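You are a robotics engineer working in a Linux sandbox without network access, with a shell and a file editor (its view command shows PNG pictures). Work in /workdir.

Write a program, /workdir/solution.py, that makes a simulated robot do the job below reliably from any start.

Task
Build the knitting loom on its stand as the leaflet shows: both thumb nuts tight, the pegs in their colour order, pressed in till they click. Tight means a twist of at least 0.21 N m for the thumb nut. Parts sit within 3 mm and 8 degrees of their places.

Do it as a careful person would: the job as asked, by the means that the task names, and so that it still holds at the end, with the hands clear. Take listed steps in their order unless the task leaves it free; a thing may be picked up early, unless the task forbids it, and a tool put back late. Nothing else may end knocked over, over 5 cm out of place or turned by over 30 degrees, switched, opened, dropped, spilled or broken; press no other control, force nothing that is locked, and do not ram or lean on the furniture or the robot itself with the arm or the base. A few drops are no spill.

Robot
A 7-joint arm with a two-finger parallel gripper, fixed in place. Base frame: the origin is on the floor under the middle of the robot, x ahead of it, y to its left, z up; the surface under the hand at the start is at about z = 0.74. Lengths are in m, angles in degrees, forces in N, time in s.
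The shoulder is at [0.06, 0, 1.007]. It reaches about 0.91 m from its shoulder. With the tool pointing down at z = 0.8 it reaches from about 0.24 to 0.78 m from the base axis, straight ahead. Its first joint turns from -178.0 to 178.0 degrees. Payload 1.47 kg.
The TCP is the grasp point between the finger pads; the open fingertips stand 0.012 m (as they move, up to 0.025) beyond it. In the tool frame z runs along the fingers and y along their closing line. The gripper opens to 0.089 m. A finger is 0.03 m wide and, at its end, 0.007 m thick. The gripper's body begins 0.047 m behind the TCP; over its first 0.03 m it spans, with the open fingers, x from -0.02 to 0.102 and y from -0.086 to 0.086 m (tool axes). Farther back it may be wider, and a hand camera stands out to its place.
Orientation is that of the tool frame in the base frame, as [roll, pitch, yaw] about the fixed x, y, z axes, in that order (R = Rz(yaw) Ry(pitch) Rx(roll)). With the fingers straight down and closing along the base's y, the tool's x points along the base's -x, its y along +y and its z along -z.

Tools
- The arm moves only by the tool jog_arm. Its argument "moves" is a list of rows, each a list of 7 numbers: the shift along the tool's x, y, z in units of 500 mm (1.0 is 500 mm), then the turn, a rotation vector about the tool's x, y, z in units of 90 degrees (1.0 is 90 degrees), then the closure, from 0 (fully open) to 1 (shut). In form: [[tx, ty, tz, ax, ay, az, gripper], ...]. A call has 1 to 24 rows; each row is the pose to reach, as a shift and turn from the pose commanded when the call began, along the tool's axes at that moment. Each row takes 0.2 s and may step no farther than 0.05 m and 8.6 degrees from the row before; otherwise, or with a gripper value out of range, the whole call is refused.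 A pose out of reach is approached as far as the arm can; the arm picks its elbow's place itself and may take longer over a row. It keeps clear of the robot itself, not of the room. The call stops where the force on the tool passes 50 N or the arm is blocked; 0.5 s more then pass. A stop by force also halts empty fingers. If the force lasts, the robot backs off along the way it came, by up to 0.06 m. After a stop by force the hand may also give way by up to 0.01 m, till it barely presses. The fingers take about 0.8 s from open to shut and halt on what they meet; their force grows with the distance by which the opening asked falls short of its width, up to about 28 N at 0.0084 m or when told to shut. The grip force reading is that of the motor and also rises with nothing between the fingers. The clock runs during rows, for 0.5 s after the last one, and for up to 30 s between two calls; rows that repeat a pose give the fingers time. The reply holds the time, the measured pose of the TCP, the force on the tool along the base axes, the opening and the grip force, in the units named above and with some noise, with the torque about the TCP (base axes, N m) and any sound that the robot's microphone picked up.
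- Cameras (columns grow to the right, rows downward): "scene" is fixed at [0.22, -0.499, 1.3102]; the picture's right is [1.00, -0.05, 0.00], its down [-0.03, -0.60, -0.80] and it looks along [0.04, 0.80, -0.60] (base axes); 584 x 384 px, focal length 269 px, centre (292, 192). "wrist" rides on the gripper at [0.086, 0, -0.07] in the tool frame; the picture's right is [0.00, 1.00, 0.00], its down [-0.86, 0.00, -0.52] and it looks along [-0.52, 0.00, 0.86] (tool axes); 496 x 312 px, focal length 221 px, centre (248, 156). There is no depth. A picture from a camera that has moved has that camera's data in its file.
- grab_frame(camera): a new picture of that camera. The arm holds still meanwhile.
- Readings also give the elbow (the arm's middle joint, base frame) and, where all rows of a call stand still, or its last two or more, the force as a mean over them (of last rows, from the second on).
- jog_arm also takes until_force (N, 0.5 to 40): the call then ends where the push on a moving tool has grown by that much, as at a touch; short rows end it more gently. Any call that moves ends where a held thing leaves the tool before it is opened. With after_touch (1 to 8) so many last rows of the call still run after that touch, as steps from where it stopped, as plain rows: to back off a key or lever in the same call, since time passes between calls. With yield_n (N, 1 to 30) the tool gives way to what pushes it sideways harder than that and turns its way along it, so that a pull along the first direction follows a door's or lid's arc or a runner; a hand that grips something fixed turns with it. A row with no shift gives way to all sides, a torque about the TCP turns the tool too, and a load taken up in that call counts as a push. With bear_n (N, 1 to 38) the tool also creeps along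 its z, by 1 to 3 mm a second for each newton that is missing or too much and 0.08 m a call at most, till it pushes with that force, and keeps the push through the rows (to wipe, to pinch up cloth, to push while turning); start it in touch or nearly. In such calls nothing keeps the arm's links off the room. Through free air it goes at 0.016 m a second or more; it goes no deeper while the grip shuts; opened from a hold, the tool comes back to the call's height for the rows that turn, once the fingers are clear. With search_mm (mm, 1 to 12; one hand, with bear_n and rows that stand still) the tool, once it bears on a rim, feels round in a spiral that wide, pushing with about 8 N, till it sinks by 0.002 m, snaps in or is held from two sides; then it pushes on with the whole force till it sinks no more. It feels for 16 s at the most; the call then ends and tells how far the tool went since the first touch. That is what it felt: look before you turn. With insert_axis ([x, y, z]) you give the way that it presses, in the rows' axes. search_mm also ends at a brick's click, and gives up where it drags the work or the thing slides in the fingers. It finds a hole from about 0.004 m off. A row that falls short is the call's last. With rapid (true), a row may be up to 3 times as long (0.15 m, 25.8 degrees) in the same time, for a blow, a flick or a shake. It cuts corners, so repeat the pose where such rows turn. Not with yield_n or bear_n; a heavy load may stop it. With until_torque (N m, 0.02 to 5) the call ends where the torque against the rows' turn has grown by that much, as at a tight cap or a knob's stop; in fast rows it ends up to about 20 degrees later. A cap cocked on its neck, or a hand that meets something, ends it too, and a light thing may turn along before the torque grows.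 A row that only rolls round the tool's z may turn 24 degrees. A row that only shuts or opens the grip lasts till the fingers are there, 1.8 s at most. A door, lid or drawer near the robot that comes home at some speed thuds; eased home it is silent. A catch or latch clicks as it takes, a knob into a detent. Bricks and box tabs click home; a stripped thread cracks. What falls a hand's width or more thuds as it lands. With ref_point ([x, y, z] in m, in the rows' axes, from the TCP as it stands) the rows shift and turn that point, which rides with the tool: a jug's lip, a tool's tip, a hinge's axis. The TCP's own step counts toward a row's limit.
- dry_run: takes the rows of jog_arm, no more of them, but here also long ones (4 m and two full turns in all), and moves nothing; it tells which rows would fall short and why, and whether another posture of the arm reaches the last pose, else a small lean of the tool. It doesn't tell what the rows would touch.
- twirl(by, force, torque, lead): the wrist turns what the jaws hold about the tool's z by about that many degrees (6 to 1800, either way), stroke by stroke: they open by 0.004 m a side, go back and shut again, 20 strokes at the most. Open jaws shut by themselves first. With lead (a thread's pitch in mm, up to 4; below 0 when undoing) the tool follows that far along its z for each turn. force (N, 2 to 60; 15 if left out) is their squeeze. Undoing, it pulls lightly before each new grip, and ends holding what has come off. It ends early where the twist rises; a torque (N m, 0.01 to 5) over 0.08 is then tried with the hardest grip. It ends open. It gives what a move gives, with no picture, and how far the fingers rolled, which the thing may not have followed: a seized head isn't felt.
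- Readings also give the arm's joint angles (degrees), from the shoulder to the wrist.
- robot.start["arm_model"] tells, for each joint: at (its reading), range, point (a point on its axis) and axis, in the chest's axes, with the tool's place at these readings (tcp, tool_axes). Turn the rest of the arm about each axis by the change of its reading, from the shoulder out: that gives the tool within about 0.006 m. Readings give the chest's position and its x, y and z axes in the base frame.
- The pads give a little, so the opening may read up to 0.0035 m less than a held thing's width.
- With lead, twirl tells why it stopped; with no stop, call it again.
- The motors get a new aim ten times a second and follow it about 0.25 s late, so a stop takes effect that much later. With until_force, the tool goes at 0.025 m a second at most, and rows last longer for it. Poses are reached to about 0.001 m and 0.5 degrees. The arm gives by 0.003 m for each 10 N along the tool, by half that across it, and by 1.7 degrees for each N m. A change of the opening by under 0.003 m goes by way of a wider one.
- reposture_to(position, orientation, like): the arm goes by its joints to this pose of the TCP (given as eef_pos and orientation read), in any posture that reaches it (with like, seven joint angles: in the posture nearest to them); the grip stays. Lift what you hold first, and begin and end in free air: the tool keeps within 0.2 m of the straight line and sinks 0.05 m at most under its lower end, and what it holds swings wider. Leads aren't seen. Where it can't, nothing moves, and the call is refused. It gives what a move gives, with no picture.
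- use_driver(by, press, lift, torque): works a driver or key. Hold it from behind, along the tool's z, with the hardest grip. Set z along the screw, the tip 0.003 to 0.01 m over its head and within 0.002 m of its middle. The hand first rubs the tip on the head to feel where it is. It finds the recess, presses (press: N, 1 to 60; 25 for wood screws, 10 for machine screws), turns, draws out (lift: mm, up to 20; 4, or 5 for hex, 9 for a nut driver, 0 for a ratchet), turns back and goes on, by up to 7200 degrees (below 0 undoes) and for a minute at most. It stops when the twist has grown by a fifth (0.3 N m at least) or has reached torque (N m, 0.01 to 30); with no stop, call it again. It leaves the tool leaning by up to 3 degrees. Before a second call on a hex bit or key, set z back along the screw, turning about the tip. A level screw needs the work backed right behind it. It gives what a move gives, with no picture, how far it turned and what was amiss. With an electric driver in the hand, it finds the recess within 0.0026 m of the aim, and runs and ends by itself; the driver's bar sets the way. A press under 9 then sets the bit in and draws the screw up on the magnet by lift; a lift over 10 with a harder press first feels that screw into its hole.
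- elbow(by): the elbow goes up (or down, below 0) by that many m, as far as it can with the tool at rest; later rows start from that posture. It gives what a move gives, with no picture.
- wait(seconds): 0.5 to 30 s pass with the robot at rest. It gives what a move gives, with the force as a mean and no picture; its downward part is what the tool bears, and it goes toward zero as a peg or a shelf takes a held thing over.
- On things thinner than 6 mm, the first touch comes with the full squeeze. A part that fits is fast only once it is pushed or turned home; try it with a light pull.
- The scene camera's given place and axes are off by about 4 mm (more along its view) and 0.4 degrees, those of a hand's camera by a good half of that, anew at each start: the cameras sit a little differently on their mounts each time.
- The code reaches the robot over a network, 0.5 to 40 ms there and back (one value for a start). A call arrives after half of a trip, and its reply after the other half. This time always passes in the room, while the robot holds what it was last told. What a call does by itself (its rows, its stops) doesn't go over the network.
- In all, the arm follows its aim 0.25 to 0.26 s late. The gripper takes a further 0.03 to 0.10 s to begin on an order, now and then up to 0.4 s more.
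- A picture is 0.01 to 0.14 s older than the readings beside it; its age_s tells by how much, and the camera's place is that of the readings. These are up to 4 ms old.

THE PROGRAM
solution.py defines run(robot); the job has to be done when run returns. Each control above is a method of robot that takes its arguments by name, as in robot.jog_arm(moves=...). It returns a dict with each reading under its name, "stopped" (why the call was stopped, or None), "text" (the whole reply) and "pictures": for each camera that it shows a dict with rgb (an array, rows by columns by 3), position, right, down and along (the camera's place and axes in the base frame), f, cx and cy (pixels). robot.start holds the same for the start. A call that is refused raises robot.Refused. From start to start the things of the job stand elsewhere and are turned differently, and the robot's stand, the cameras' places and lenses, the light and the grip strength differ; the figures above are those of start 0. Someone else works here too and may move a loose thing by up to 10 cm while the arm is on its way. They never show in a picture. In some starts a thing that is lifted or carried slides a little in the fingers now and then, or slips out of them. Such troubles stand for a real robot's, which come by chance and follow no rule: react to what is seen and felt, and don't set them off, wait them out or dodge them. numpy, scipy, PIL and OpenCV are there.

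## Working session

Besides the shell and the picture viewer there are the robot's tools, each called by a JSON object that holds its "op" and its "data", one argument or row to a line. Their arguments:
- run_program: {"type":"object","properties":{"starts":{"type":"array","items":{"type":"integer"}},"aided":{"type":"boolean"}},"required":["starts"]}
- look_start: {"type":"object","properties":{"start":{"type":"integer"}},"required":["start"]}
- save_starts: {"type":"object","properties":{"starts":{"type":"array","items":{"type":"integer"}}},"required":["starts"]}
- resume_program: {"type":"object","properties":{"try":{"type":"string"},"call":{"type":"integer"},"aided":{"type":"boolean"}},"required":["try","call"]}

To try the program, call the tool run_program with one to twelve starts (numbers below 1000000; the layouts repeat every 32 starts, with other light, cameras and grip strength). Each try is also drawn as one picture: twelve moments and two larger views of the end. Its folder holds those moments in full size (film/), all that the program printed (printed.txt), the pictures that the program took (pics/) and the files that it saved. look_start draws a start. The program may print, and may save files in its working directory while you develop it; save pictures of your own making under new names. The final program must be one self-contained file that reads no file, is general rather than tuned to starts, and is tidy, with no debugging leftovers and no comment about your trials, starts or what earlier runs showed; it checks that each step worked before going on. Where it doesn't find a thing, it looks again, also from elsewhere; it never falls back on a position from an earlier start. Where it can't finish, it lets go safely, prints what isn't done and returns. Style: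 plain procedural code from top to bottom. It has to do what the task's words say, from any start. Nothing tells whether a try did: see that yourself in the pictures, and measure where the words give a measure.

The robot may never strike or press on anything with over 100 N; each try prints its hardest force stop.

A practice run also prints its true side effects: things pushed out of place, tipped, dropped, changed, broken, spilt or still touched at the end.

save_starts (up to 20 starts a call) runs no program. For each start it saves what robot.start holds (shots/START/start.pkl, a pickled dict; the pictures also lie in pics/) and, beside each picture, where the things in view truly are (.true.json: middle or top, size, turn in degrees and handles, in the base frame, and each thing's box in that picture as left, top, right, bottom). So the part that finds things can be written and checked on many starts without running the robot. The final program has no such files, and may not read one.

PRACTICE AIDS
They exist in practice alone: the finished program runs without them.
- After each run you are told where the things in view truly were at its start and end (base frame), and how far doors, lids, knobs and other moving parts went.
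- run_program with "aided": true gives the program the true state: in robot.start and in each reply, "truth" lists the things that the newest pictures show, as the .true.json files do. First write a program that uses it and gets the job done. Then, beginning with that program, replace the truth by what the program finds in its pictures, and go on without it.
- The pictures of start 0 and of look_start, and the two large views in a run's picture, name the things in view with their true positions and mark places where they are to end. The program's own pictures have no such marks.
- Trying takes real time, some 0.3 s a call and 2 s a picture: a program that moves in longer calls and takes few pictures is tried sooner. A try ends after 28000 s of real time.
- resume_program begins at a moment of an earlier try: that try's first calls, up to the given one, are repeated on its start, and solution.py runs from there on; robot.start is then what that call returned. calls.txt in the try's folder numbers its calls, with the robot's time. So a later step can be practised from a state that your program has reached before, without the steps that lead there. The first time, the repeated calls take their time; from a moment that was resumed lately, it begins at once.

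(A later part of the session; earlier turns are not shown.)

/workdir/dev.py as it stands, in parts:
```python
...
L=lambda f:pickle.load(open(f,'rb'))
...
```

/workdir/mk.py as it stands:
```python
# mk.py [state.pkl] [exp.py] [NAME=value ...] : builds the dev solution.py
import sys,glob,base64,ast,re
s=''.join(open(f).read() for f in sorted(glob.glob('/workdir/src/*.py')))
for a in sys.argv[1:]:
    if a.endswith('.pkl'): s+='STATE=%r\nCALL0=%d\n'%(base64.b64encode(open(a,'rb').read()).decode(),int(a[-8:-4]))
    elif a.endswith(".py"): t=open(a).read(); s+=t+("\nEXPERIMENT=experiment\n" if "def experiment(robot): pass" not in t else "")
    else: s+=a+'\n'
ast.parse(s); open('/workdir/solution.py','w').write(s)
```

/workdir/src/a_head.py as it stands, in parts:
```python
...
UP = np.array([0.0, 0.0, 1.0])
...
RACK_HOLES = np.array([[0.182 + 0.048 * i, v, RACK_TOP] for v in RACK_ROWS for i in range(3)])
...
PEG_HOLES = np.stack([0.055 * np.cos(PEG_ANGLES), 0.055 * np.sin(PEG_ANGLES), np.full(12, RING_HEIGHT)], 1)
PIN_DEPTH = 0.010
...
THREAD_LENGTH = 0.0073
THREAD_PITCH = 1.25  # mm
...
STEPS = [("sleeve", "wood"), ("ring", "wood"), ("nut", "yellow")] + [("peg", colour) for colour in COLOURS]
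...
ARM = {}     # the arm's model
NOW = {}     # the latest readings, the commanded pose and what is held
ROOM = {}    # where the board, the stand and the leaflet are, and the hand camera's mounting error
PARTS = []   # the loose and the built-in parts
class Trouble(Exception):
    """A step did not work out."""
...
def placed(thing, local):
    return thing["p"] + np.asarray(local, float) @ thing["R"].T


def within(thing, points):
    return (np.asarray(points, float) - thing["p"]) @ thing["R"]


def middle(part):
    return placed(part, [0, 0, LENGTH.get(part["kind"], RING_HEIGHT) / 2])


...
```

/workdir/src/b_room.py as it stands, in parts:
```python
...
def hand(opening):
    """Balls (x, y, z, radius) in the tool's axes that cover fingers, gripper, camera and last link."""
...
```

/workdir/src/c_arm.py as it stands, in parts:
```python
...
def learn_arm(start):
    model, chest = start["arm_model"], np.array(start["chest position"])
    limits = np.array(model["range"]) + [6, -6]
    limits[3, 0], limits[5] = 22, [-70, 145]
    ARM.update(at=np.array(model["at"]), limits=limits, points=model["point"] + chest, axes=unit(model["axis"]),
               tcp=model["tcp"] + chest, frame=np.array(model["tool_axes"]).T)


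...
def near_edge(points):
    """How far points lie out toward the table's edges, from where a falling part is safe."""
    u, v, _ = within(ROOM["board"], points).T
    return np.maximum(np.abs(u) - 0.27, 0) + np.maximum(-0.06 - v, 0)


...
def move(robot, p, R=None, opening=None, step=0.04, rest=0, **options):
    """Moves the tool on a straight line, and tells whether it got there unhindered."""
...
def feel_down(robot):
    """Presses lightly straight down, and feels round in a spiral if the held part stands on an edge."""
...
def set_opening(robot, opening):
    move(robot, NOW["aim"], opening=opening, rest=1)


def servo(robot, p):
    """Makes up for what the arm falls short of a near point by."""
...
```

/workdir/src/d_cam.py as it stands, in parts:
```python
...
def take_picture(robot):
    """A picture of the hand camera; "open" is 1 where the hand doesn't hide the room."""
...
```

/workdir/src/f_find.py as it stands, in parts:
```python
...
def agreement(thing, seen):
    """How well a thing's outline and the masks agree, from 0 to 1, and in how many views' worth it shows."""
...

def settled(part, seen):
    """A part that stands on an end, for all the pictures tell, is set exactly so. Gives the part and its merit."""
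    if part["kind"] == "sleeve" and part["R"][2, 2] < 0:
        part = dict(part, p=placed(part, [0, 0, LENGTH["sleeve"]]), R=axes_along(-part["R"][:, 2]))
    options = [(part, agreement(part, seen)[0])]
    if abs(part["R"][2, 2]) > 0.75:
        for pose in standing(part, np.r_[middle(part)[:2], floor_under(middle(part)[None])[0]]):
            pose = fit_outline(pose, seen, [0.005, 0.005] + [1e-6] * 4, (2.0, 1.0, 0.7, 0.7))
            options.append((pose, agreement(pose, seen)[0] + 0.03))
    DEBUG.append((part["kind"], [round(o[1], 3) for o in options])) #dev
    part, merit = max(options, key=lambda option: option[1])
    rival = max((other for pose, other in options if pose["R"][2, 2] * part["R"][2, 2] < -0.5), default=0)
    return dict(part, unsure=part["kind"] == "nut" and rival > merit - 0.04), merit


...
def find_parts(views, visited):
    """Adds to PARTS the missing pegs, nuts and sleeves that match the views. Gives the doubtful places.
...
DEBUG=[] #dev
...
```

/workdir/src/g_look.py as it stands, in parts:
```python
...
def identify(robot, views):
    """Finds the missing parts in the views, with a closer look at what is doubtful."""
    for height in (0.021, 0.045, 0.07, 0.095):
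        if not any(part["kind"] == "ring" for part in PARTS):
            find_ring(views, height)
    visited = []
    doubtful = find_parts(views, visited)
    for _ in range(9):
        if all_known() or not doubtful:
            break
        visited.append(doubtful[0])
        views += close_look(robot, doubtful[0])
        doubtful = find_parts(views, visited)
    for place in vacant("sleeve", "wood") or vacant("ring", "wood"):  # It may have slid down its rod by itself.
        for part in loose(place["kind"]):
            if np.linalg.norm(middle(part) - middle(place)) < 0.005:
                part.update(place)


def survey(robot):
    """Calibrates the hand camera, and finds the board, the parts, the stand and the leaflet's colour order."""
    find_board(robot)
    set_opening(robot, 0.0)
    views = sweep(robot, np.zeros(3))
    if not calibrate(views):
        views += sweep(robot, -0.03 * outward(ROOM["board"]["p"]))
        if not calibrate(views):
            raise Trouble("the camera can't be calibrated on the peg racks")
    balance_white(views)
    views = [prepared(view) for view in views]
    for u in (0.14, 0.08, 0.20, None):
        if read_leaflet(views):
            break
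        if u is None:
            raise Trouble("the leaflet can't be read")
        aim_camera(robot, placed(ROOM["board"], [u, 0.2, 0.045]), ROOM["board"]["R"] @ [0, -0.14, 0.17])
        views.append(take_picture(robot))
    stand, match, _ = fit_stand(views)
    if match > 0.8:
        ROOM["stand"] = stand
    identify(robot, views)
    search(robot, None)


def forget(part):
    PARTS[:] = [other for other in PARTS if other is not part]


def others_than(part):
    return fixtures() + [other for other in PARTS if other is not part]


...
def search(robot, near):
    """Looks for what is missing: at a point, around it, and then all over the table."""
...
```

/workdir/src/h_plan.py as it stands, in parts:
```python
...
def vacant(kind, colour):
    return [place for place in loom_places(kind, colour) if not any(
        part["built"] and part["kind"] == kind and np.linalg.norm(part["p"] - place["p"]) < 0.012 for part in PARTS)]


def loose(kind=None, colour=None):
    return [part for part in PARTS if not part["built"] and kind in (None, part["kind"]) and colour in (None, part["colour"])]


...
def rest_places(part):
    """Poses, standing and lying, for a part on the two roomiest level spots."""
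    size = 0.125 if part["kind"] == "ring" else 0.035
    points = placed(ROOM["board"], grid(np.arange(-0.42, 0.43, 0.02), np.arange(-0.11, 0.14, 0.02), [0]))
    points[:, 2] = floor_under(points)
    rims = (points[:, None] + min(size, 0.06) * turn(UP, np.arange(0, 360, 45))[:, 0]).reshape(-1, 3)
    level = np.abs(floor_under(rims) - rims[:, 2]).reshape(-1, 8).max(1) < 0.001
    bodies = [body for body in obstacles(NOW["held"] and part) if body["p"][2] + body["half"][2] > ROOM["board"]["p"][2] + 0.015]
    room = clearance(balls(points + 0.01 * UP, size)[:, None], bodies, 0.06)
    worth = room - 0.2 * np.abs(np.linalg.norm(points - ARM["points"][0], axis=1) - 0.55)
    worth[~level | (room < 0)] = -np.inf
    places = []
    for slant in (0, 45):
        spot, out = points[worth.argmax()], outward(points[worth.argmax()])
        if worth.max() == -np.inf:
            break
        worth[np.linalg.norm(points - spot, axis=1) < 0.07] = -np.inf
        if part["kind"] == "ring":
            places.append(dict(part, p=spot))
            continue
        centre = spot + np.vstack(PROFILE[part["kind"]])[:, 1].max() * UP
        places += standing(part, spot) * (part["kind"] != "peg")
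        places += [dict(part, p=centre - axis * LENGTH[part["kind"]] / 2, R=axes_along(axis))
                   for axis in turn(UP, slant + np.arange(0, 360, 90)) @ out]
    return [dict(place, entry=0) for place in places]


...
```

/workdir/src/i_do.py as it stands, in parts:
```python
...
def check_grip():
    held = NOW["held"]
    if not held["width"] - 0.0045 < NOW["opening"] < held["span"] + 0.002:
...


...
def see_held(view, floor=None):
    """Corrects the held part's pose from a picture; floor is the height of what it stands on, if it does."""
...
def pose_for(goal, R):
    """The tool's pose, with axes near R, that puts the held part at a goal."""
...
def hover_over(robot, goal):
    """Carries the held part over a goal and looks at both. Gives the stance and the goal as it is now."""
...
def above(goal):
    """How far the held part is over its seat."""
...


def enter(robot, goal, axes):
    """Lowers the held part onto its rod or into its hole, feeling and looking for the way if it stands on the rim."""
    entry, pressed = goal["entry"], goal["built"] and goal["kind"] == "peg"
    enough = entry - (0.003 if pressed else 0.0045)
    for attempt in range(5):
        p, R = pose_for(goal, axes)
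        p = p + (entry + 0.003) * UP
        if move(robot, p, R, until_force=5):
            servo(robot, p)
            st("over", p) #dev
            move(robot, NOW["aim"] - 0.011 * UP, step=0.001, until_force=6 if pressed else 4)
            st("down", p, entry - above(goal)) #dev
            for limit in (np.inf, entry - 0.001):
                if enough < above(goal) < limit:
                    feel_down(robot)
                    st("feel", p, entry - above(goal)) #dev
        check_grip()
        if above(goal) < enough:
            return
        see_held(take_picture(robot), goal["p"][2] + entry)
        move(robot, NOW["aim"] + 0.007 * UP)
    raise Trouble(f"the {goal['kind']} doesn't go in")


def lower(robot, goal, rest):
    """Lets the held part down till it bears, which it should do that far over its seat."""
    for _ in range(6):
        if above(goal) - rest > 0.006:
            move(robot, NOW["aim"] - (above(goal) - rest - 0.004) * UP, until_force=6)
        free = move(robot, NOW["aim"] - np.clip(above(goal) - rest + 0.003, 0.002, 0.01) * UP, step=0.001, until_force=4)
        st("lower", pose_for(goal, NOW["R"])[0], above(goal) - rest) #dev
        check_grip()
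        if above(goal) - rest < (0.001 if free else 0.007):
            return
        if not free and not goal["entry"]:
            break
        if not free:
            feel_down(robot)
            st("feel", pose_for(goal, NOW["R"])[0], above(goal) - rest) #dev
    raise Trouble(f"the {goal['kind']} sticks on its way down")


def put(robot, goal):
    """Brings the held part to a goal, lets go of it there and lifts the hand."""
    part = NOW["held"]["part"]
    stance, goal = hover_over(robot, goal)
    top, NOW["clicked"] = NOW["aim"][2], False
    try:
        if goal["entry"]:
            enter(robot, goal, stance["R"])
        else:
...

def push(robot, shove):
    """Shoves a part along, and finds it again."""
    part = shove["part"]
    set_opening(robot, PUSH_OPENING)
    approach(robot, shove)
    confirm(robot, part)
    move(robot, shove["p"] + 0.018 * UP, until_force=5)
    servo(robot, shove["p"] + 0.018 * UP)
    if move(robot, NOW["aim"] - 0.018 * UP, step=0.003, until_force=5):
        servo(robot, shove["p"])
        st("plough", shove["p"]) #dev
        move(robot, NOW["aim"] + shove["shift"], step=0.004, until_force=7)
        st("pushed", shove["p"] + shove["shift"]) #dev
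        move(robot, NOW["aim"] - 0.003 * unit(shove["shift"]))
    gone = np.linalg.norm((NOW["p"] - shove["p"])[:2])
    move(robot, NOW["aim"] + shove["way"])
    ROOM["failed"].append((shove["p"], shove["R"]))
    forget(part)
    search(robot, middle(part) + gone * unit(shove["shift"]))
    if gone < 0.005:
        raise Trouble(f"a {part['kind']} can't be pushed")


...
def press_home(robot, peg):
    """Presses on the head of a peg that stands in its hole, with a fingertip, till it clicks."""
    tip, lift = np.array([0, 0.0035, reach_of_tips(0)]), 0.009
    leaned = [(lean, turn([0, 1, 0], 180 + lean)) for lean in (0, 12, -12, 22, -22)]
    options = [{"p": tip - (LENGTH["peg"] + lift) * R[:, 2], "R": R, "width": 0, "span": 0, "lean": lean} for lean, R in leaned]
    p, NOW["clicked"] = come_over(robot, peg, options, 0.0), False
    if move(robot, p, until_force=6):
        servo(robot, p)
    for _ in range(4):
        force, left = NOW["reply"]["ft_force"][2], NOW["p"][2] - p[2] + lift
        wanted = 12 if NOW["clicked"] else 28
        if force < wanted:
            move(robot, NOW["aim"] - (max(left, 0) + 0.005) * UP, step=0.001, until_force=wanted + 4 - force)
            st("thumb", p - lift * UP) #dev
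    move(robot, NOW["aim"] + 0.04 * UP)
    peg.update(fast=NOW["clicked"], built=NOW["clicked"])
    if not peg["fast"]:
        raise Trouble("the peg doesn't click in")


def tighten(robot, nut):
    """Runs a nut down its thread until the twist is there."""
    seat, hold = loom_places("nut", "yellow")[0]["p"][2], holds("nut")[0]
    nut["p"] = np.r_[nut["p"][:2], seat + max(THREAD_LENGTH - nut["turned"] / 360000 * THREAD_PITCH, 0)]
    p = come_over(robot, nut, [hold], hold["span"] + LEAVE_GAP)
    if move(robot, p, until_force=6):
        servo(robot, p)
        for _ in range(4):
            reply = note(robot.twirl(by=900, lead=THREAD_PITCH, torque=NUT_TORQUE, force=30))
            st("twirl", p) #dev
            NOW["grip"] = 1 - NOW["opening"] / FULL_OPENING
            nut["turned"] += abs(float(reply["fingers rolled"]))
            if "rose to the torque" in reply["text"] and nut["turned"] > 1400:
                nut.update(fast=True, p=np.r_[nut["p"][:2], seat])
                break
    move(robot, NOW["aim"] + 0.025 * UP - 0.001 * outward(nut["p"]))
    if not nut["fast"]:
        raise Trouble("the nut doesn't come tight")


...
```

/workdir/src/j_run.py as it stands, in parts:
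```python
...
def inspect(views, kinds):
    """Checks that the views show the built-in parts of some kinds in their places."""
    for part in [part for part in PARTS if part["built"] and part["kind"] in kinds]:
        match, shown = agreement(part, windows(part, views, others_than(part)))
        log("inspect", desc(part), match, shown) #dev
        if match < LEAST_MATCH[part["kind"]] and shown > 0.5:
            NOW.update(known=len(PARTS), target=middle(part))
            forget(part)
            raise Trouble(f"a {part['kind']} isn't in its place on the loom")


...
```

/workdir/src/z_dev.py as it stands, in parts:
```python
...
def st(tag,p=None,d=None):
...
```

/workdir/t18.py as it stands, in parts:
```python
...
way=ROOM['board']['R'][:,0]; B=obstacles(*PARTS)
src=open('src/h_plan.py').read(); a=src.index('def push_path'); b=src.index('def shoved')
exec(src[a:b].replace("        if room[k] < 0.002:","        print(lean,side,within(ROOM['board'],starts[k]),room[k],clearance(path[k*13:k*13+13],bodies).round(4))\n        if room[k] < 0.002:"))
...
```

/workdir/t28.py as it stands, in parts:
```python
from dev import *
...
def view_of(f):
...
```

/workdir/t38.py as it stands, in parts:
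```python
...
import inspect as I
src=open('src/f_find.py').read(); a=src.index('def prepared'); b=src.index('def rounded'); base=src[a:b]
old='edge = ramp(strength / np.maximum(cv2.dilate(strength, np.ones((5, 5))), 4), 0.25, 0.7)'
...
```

```bash
cd /workdir && export OMP_NUM_THREADS=1 && python3 - <<'E'
f='src/f_find.py'; s=open(f).read()
s=s.replace('''def settled(part, seen):
    """A part that stands on an end, for all the pictures tell, is set exactly so. Gives the part and its merit."""
''','''def in_holes(peg):
    """The poses of a peg in the holes of the racks and the ring."""
    holders = [(ROOM["board"], RACK_HOLES)] + [(part, PEG_HOLES) for part in PARTS if part["kind"] == "ring"]
    return [dict(peg, p=p, R=holder["R"], entry=PIN_DEPTH)
            for holder, holes in holders for p in placed(holder, holes - PIN_DEPTH * UP)]


def settled(part, seen):
    """A part that stands on an end or in a hole, for all the pictures tell, is set so. Gives it and its merit."""
''')
s=s.replace('''    DEBUG.append((part["kind"], [round''','''    if part["kind"] == "peg":
        options += [(pose, agreement(pose, seen)[0] + 0.08) for pose in in_holes(part)
                    if np.linalg.norm(middle(pose) - middle(part)) < 0.02]
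    DEBUG.append((part["kind"], [round''')
open(f,'w').write(s)

f='src/g_look.py'; s=open(f).read()
old=s[s.index('    for place in vacant("sleeve", "wood") or vacant'):s.index('def survey(robot):')]
s=s.replace(old,'''    step = next((step for step in STEPS if vacant(*step)), STEPS[0])
    for place, part in itertools.product(vacant(*step), loose(*step)):  # It may have slid into its place by itself.
        if np.linalg.norm(middle(part) - middle(place)) < 0.005:
            part.update(place, fast=False, turned=0)


''')
open(f,'w').write(s)

f='src/h_plan.py'; s=open(f).read()
s=s.replace('''    worth = room - 0.2 * np.abs(np.linalg.norm(points - ARM["points"][0], axis=1) - 0.55)
''','''    worth = room - 0.2 * np.abs(np.linalg.norm(points - ARM["points"][0], axis=1) - 0.55) - 0.4 * near_edge(points)
''')
open(f,'w').write(s)

f='src/i_do.py'; s=open(f).read()
a=s.index('def enter(robot'); b=s.index('def lower(robot')
s=s[:a]+'''def enter(robot, goal, axes):
    """Lowers the held part onto its rod or into its hole, feeling and looking for the way if it stands on the rim.

    Tells whether it went in at once and came to bear there."""
    entry, pressed = goal["entry"], goal["built"] and goal["kind"] == "peg"
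    enough = entry - (0.003 if pressed else 0.0045)
    for _ in range(5):
        p, R = pose_for(goal, axes)
        p, smooth = p + (entry + 0.003) * UP, False
        if move(robot, p, R, until_force=5):
            servo(robot, p)
            st("over", p) #dev
            bears = not move(robot, NOW["aim"] - 0.011 * UP, step=0.001, until_force=6 if pressed else 4)
            smooth = bears and above(goal) < enough
            st("down", p, entry - above(goal)) #dev
            for limit in (np.inf, entry - 0.001):
                if enough < above(goal) < limit:
                    feel_down(robot)
                    st("feel", p, entry - above(goal)) #dev
        check_grip()
        if above(goal) < enough:
            return smooth
        see_held(take_picture(robot), goal["p"][2] + entry)
        move(robot, NOW["aim"] + 0.007 * UP)
    raise Trouble(f"the {goal['kind']} doesn't go in")


'''+s[b:]
a=s.index('def put(robot'); b=s.index('def push(robot')
s=s[:a]+'''def push_on(robot):
    """Pushes a little farther if the hand doesn't yet bear firmly on a peg."""
    force = NOW["reply"]["ft_force"][2]
    if force < 11:
        move(robot, NOW["aim"] - 0.003 * UP, step=0.001, until_force=15 - force)
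        st("more") #dev


def ease_off(robot):
    force = NOW["reply"]["ft_force"][2]
    if force > 5:
        move(robot, NOW["aim"] + 0.0002 * force * UP)


def insert_peg(robot, goal, stance):
    """Presses the held peg into its hole. Where that is in doubt, it must withstand a light pull."""
    NOW["clicked"] = False
    smooth = enter(robot, goal, stance["R"])
    if not stance.get("cramped"):
        move(robot, NOW["aim"] - (above(goal) + 0.007) * UP, step=0.001, until_force=15)
        st("press", None, above(goal)) #dev
        push_on(robot)
    ease_off(robot)
    if not (NOW["clicked"] or smooth) and move(robot, NOW["aim"] + 0.012 * UP, step=0.001, until_force=4):
        raise Trouble("the peg doesn't take hold in its hole")


def put(robot, goal):
    """Brings the held part to a goal, lets go of it there and lifts the hand."""
    part = NOW["held"]["part"]
    stance, goal = hover_over(robot, goal)
    top, pressed = NOW["aim"][2], goal["built"] and goal["kind"] == "peg"
    try:
        if pressed:
            insert_peg(robot, goal, stance)
        else:
            if goal["entry"]:
                enter(robot, goal, stance["R"])
            else:
                p, R = pose_for(goal, stance["R"])
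                move(robot, p + 0.005 * UP, R, until_force=5)
            lower(robot, goal, THREAD_LENGTH if goal["built"] and goal["kind"] == "nut" else 0)
            ease_off(robot)
        part.update({key: goal[key] for key in ("p", "R", "built", "entry")}, fast=pressed and NOW["clicked"], turned=0)
        set_opening(robot, stance["opening"])
        st("open") #dev
        NOW["held"] = None
        if goal["built"]:
            ROOM["failed"] = []
    finally:
        move(robot, np.r_[NOW["aim"][:2], top], step=0.03)
    if not goal["entry"]:
        forget(part)
        search(robot, middle(goal))


'''+s[b:]
a=s.index('    for _ in range(4):\n        force, left'); b=s.index('def tighten(robot')
s=s[:a]+'''    left = lift
    for _ in range(4):
        limit = max(30 - NOW["reply"]["ft_force"][2], 5)
        free = move(robot, NOW["aim"] - (max(left, 0) + 0.005) * UP, step=0.001, until_force=limit)
        st("thumb", p - lift * UP) #dev
        left = NOW["p"][2] - p[2] + lift
        peg["fast"] = NOW["clicked"] or (not free and abs(left + 0.001) < 0.0013)  # It may have clicked before.
        if peg["fast"] or left < -0.003:
            break
    if NOW["clicked"]:
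        push_on(robot)
    move(robot, NOW["aim"] + 0.04 * UP)
    if not peg["fast"]:
        NOW.update(known=len(PARTS), target=middle(peg))
        peg["built"] = False
        raise Trouble("the peg doesn't click in")


'''+s[b:]
open(f,'w').write(s)
E
sed -n '/^def come_over/,/^def tighten/p' src/i_do.py; cat > t39.py <<'E'
from t28 import *
f='runs/035_start195'; learn_arm(L(f+'/start.pkl'))
for ks in ((68,69),(68,69,70,71),(73,74,75,76)):
    V=[view_of(f'{f}/a{k:02d}.pkl') for k in ks]; DEBUG.clear(); n=len(PARTS)
    d=find_parts(V,[]); print(n,len(PARTS),d,[(x[2:5],within(ROOM['board'],middle(x[5]))) for x in DEBUG if len(x)==6][:1],[x for x in DEBUG if len(x)==2][:1])
    if d: find_parts(V,d); print(len(PARTS),PARTS[-1].get('entry'))
E
python3 t39.py
```

```text
def come_over(robot, part, options, opening):
    """Brings the fingers over a built-in part and checks that it is there. Gives the tool's place for a hold."""
    locate_loom(robot)
    stance = min(stances(dict(part, rise=0.02), options, obstacles(part), NARROW_GAP),
                 key=lambda stance: stance["cost"] + abs(stance.get("hold", {}).get("lean", 0)))
    if "hold" not in stance:
        raise Trouble(f"the {part['kind']} on the loom is out of reach")
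    set_opening(robot, opening)
    approach(robot, stance)
    match, shown = agreement(part, windows(part, [take_picture(robot)], others_than(part)))
    log("come over", stance["hold"]["lean"], match, shown) #dev
    if match < 0.4 and shown > 0.3:
        forget(part)
        raise Trouble(f"a {part['kind']} isn't where it was put")
    return stance["p"]


def press_home(robot, peg):
    """Presses on the head of a peg that stands in its hole, with a fingertip, till it clicks."""
    tip, lift = np.array([0, 0.0035, reach_of_tips(0)]), 0.009
    leaned = [(lean, turn([0, 1, 0], 180 + lean)) for lean in (0, 12, -12, 22, -22)]
    options = [{"p": tip - (LENGTH["peg"] + lift) * R[:, 2], "R": R, "width": 0, "span": 0, "lean": lean} for lean, R in leaned]
    p, NOW["clicked"] = come_over(robot, peg, options, 0.0), False
    if move(robot, p, until_force=6):
        servo(robot, p)
    left = lift
    for _ in range(4):
        limit = max(30 - NOW["reply"]["ft_force"][2], 5)
        free = move(robot, NOW["aim"] - (max(left, 0) + 0.005) * UP, step=0.001, until_force=limit)
        st("thumb", p - lift * UP) #dev
        left = NOW["p"][2] - p[2] + lift
        peg["fast"] = NOW["clicked"] or (not free and abs(left + 0.001) < 0.0013)  # It may have clicked before.
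        if peg["fast"] or left < -0.003:
            break
    if NOW["clicked"]:
        push_on(robot)
    move(robot, NOW["aim"] + 0.04 * UP)
    if not peg["fast"]:
        NOW.update(known=len(PARTS), target=middle(peg))
        peg["built"] = False
        raise Trouble("the peg doesn't click in")


def tighten(robot, nut):
16 17 [] [((np.float32(0.7403248), np.float32(0.82685095), np.float32(1.8227125)), array([0.182 , 0.037 , 0.0355]))] [('peg', [np.float32(0.706), np.float32(0.725), np.float32(0.827)])]
16 17 [] [((np.float32(0.8503673), np.float32(0.8148124), np.float32(3.6490953)), array([0.182 , 0.037 , 0.0355]))] [('peg', [np.float32(0.694), np.float32(0.715), np.float32(0.815)])]
16 17 [] [((np.float32(0.84999424), np.float32(0.80776274), np.float32(3.5505278)), array([0.182 , 0.037 , 0.0355]))] [('peg', [np.float32(0.687), np.float32(0.7), np.float32(0.808)])]
```

```bash
cd /workdir && export OMP_NUM_THREADS=1 && python3 - <<'E'
f='src/g_look.py'; s=open(f).read()
s=s.replace('''        if np.linalg.norm(middle(part) - middle(place)) < 0.005:
            part.update(place, fast=False, turned=0)
''','''        x, y, z = middle(part) - middle(place)
        if np.hypot(x, y) < 0.004 and abs(z) < 0.009:
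            part.update(place, fast=False, turned=360000 * max(THREAD_LENGTH - z, 0) / THREAD_PITCH)
''')
s=s.replace('''def others_than(part):''','''def lose(part, reason):
    """Forgets a part, which is then looked for where it should have been."""
    NOW.update(known=len(PARTS), target=middle(part))
    forget(part)
    raise Trouble(reason)


def others_than(part):''')
open(f,'w').write(s)
f='src/i_do.py'; s=open(f).read()
s=s.replace('''        forget(part)
        raise Trouble(f"a {part['kind']} isn't where it was put")
''','''        lose(part, f"a {part['kind']} isn't where it was put")
''')
s=s.replace('''        forget(part)
        raise Trouble(f"the fingers were stopped on the way to a {part['kind']}")
''','''        lose(part, f"the fingers were stopped on the way to a {part['kind']}")
''')
s=s.replace('''        NOW.update(known=len(PARTS), target=middle(peg))
        peg["built"] = False''','''        peg["built"] = False''')
open(f,'w').write(s)
f='src/j_run.py'; s=open(f).read()
s=s.replace('''            NOW.update(known=len(PARTS), target=middle(part))
            forget(part)
            raise Trouble(f"a {part['kind']} isn't in its place on the loom")
''','''            lose(part, f"a {part['kind']} isn't in its place on the loom")
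''')
open(f,'w').write(s)
E
ls lay | tr '\n' ' '; (timeout 560 python3 t16.py 2 3 5 8 10 12 16 17 20 22 23 > tmp/o1.txt & timeout 560 python3 t16.py 24 26 27 29 25 28 30 31 0 1 4 > tmp/o2.txt; wait); cat tmp/o1.txt tmp/o2.txt | cut -c1-200
```

```text
0.pkl 1.pkl 10.pkl 11.pkl 12.pkl 13.pkl 14.pkl 15.pkl 16.pkl 17.pkl 18.pkl 19.pkl 2.pkl 25.pkl 26.pkl 27.pkl 29.pkl 3.pkl 4.pkl 5.pkl 6.pkl 7.pkl 8.pkl 9.pkl 2 57s s0 s0 r0 n0 n0 p70 p90>S p45 p-15 p-90>S p-45 p-135>S p-60 p90en>S p30 
3 58s s0 s0 r0 n0 n-120>S n-70>S n0 p-60 p90e>S p-45 p70 p-45 p-45 p60 p-110>S p-60>R 
5 36s s0 s0 r0 n0 n0 p-60 p120>S p45 p30 p90e>S p30>R BAD tpeg(0.211,-0.040,0.016 r0.48 t84 az-176):---
8 43s s0 s0 r0 n0 n135>S n-70>S n0 p-10 p-15 p-60 p120>S p45 p30 p-120>S p-60>R 
10 52s s-15 s-15 r0 n0 n-30>S n0 p-10 p-45 p-60 p60 p90e>S p-45 p-30 p30 p-45>R p-10 p30>R p-20 
12 58s s-15 s150 r0 n0 n0 p-45 p-110>S p-60 p90e>S p-45 p30 p120>S p45 p-110>S p-60 p110>S p60 BAD ypeg(0.194,0.065,0.016 r0.68 t90 az-14):---
16 36s s0 s45 r0 n0 n30 p30 p120>S p45 p15 p45 p-70>S p-45 BAD ypeg(0.214,0.064,0.016 r0.62 t86 az176):---
17 31s s0 s0 r0 n0 n0>S n0 p-30 p-60 p45 p-60 p60 p45>R BAD tpeg(0.167,0.010,0.016 r0.62 t86 az139):---Traceback (most recent call last):
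  File "/workdir/t16.py", line 12, in <module>
    setup(n); t0=time.time(); out=[]; bad=[]
    ~~~~~^^^
  File "/workdir/t16.py", line 3, in setup
    A,R_,P,N=L(f'lay/{n}.pkl'); ARM.update(A); ROOM.clear(); ROOM.update(R_); PARTS[:]=P; NOW.update(N)
             ~^^^^^^^^^^^^^^^^
  File "<string>", line 5, in <lambda>
FileNotFoundError: [Errno 2] No such file or directory: 'lay/24.pkl'
Traceback (most recent call last):
  File "/workdir/t16.py", line 12, in <module>
    setup(n); t0=time.time(); out=[]; bad=[]
    ~~~~~^^^
  File "/workdir/t16.py", line 3, in setup
    A,R_,P,N=L(f'lay/{n}.pkl'); ARM.update(A); ROOM.clear(); ROOM.update(R_); PARTS[:]=P; NOW.update(N)
             ~^^^^^^^^^^^^^^^^
  File "<string>", line 5, in <lambda>
FileNotFoundError: [Errno 2] No such file or directory: 'lay/20.pkl'
```

```bash
cd /workdir && python3 mk.py MAXREAL=7000 MAXTROUBLE=10
```

```text
(no output)
```

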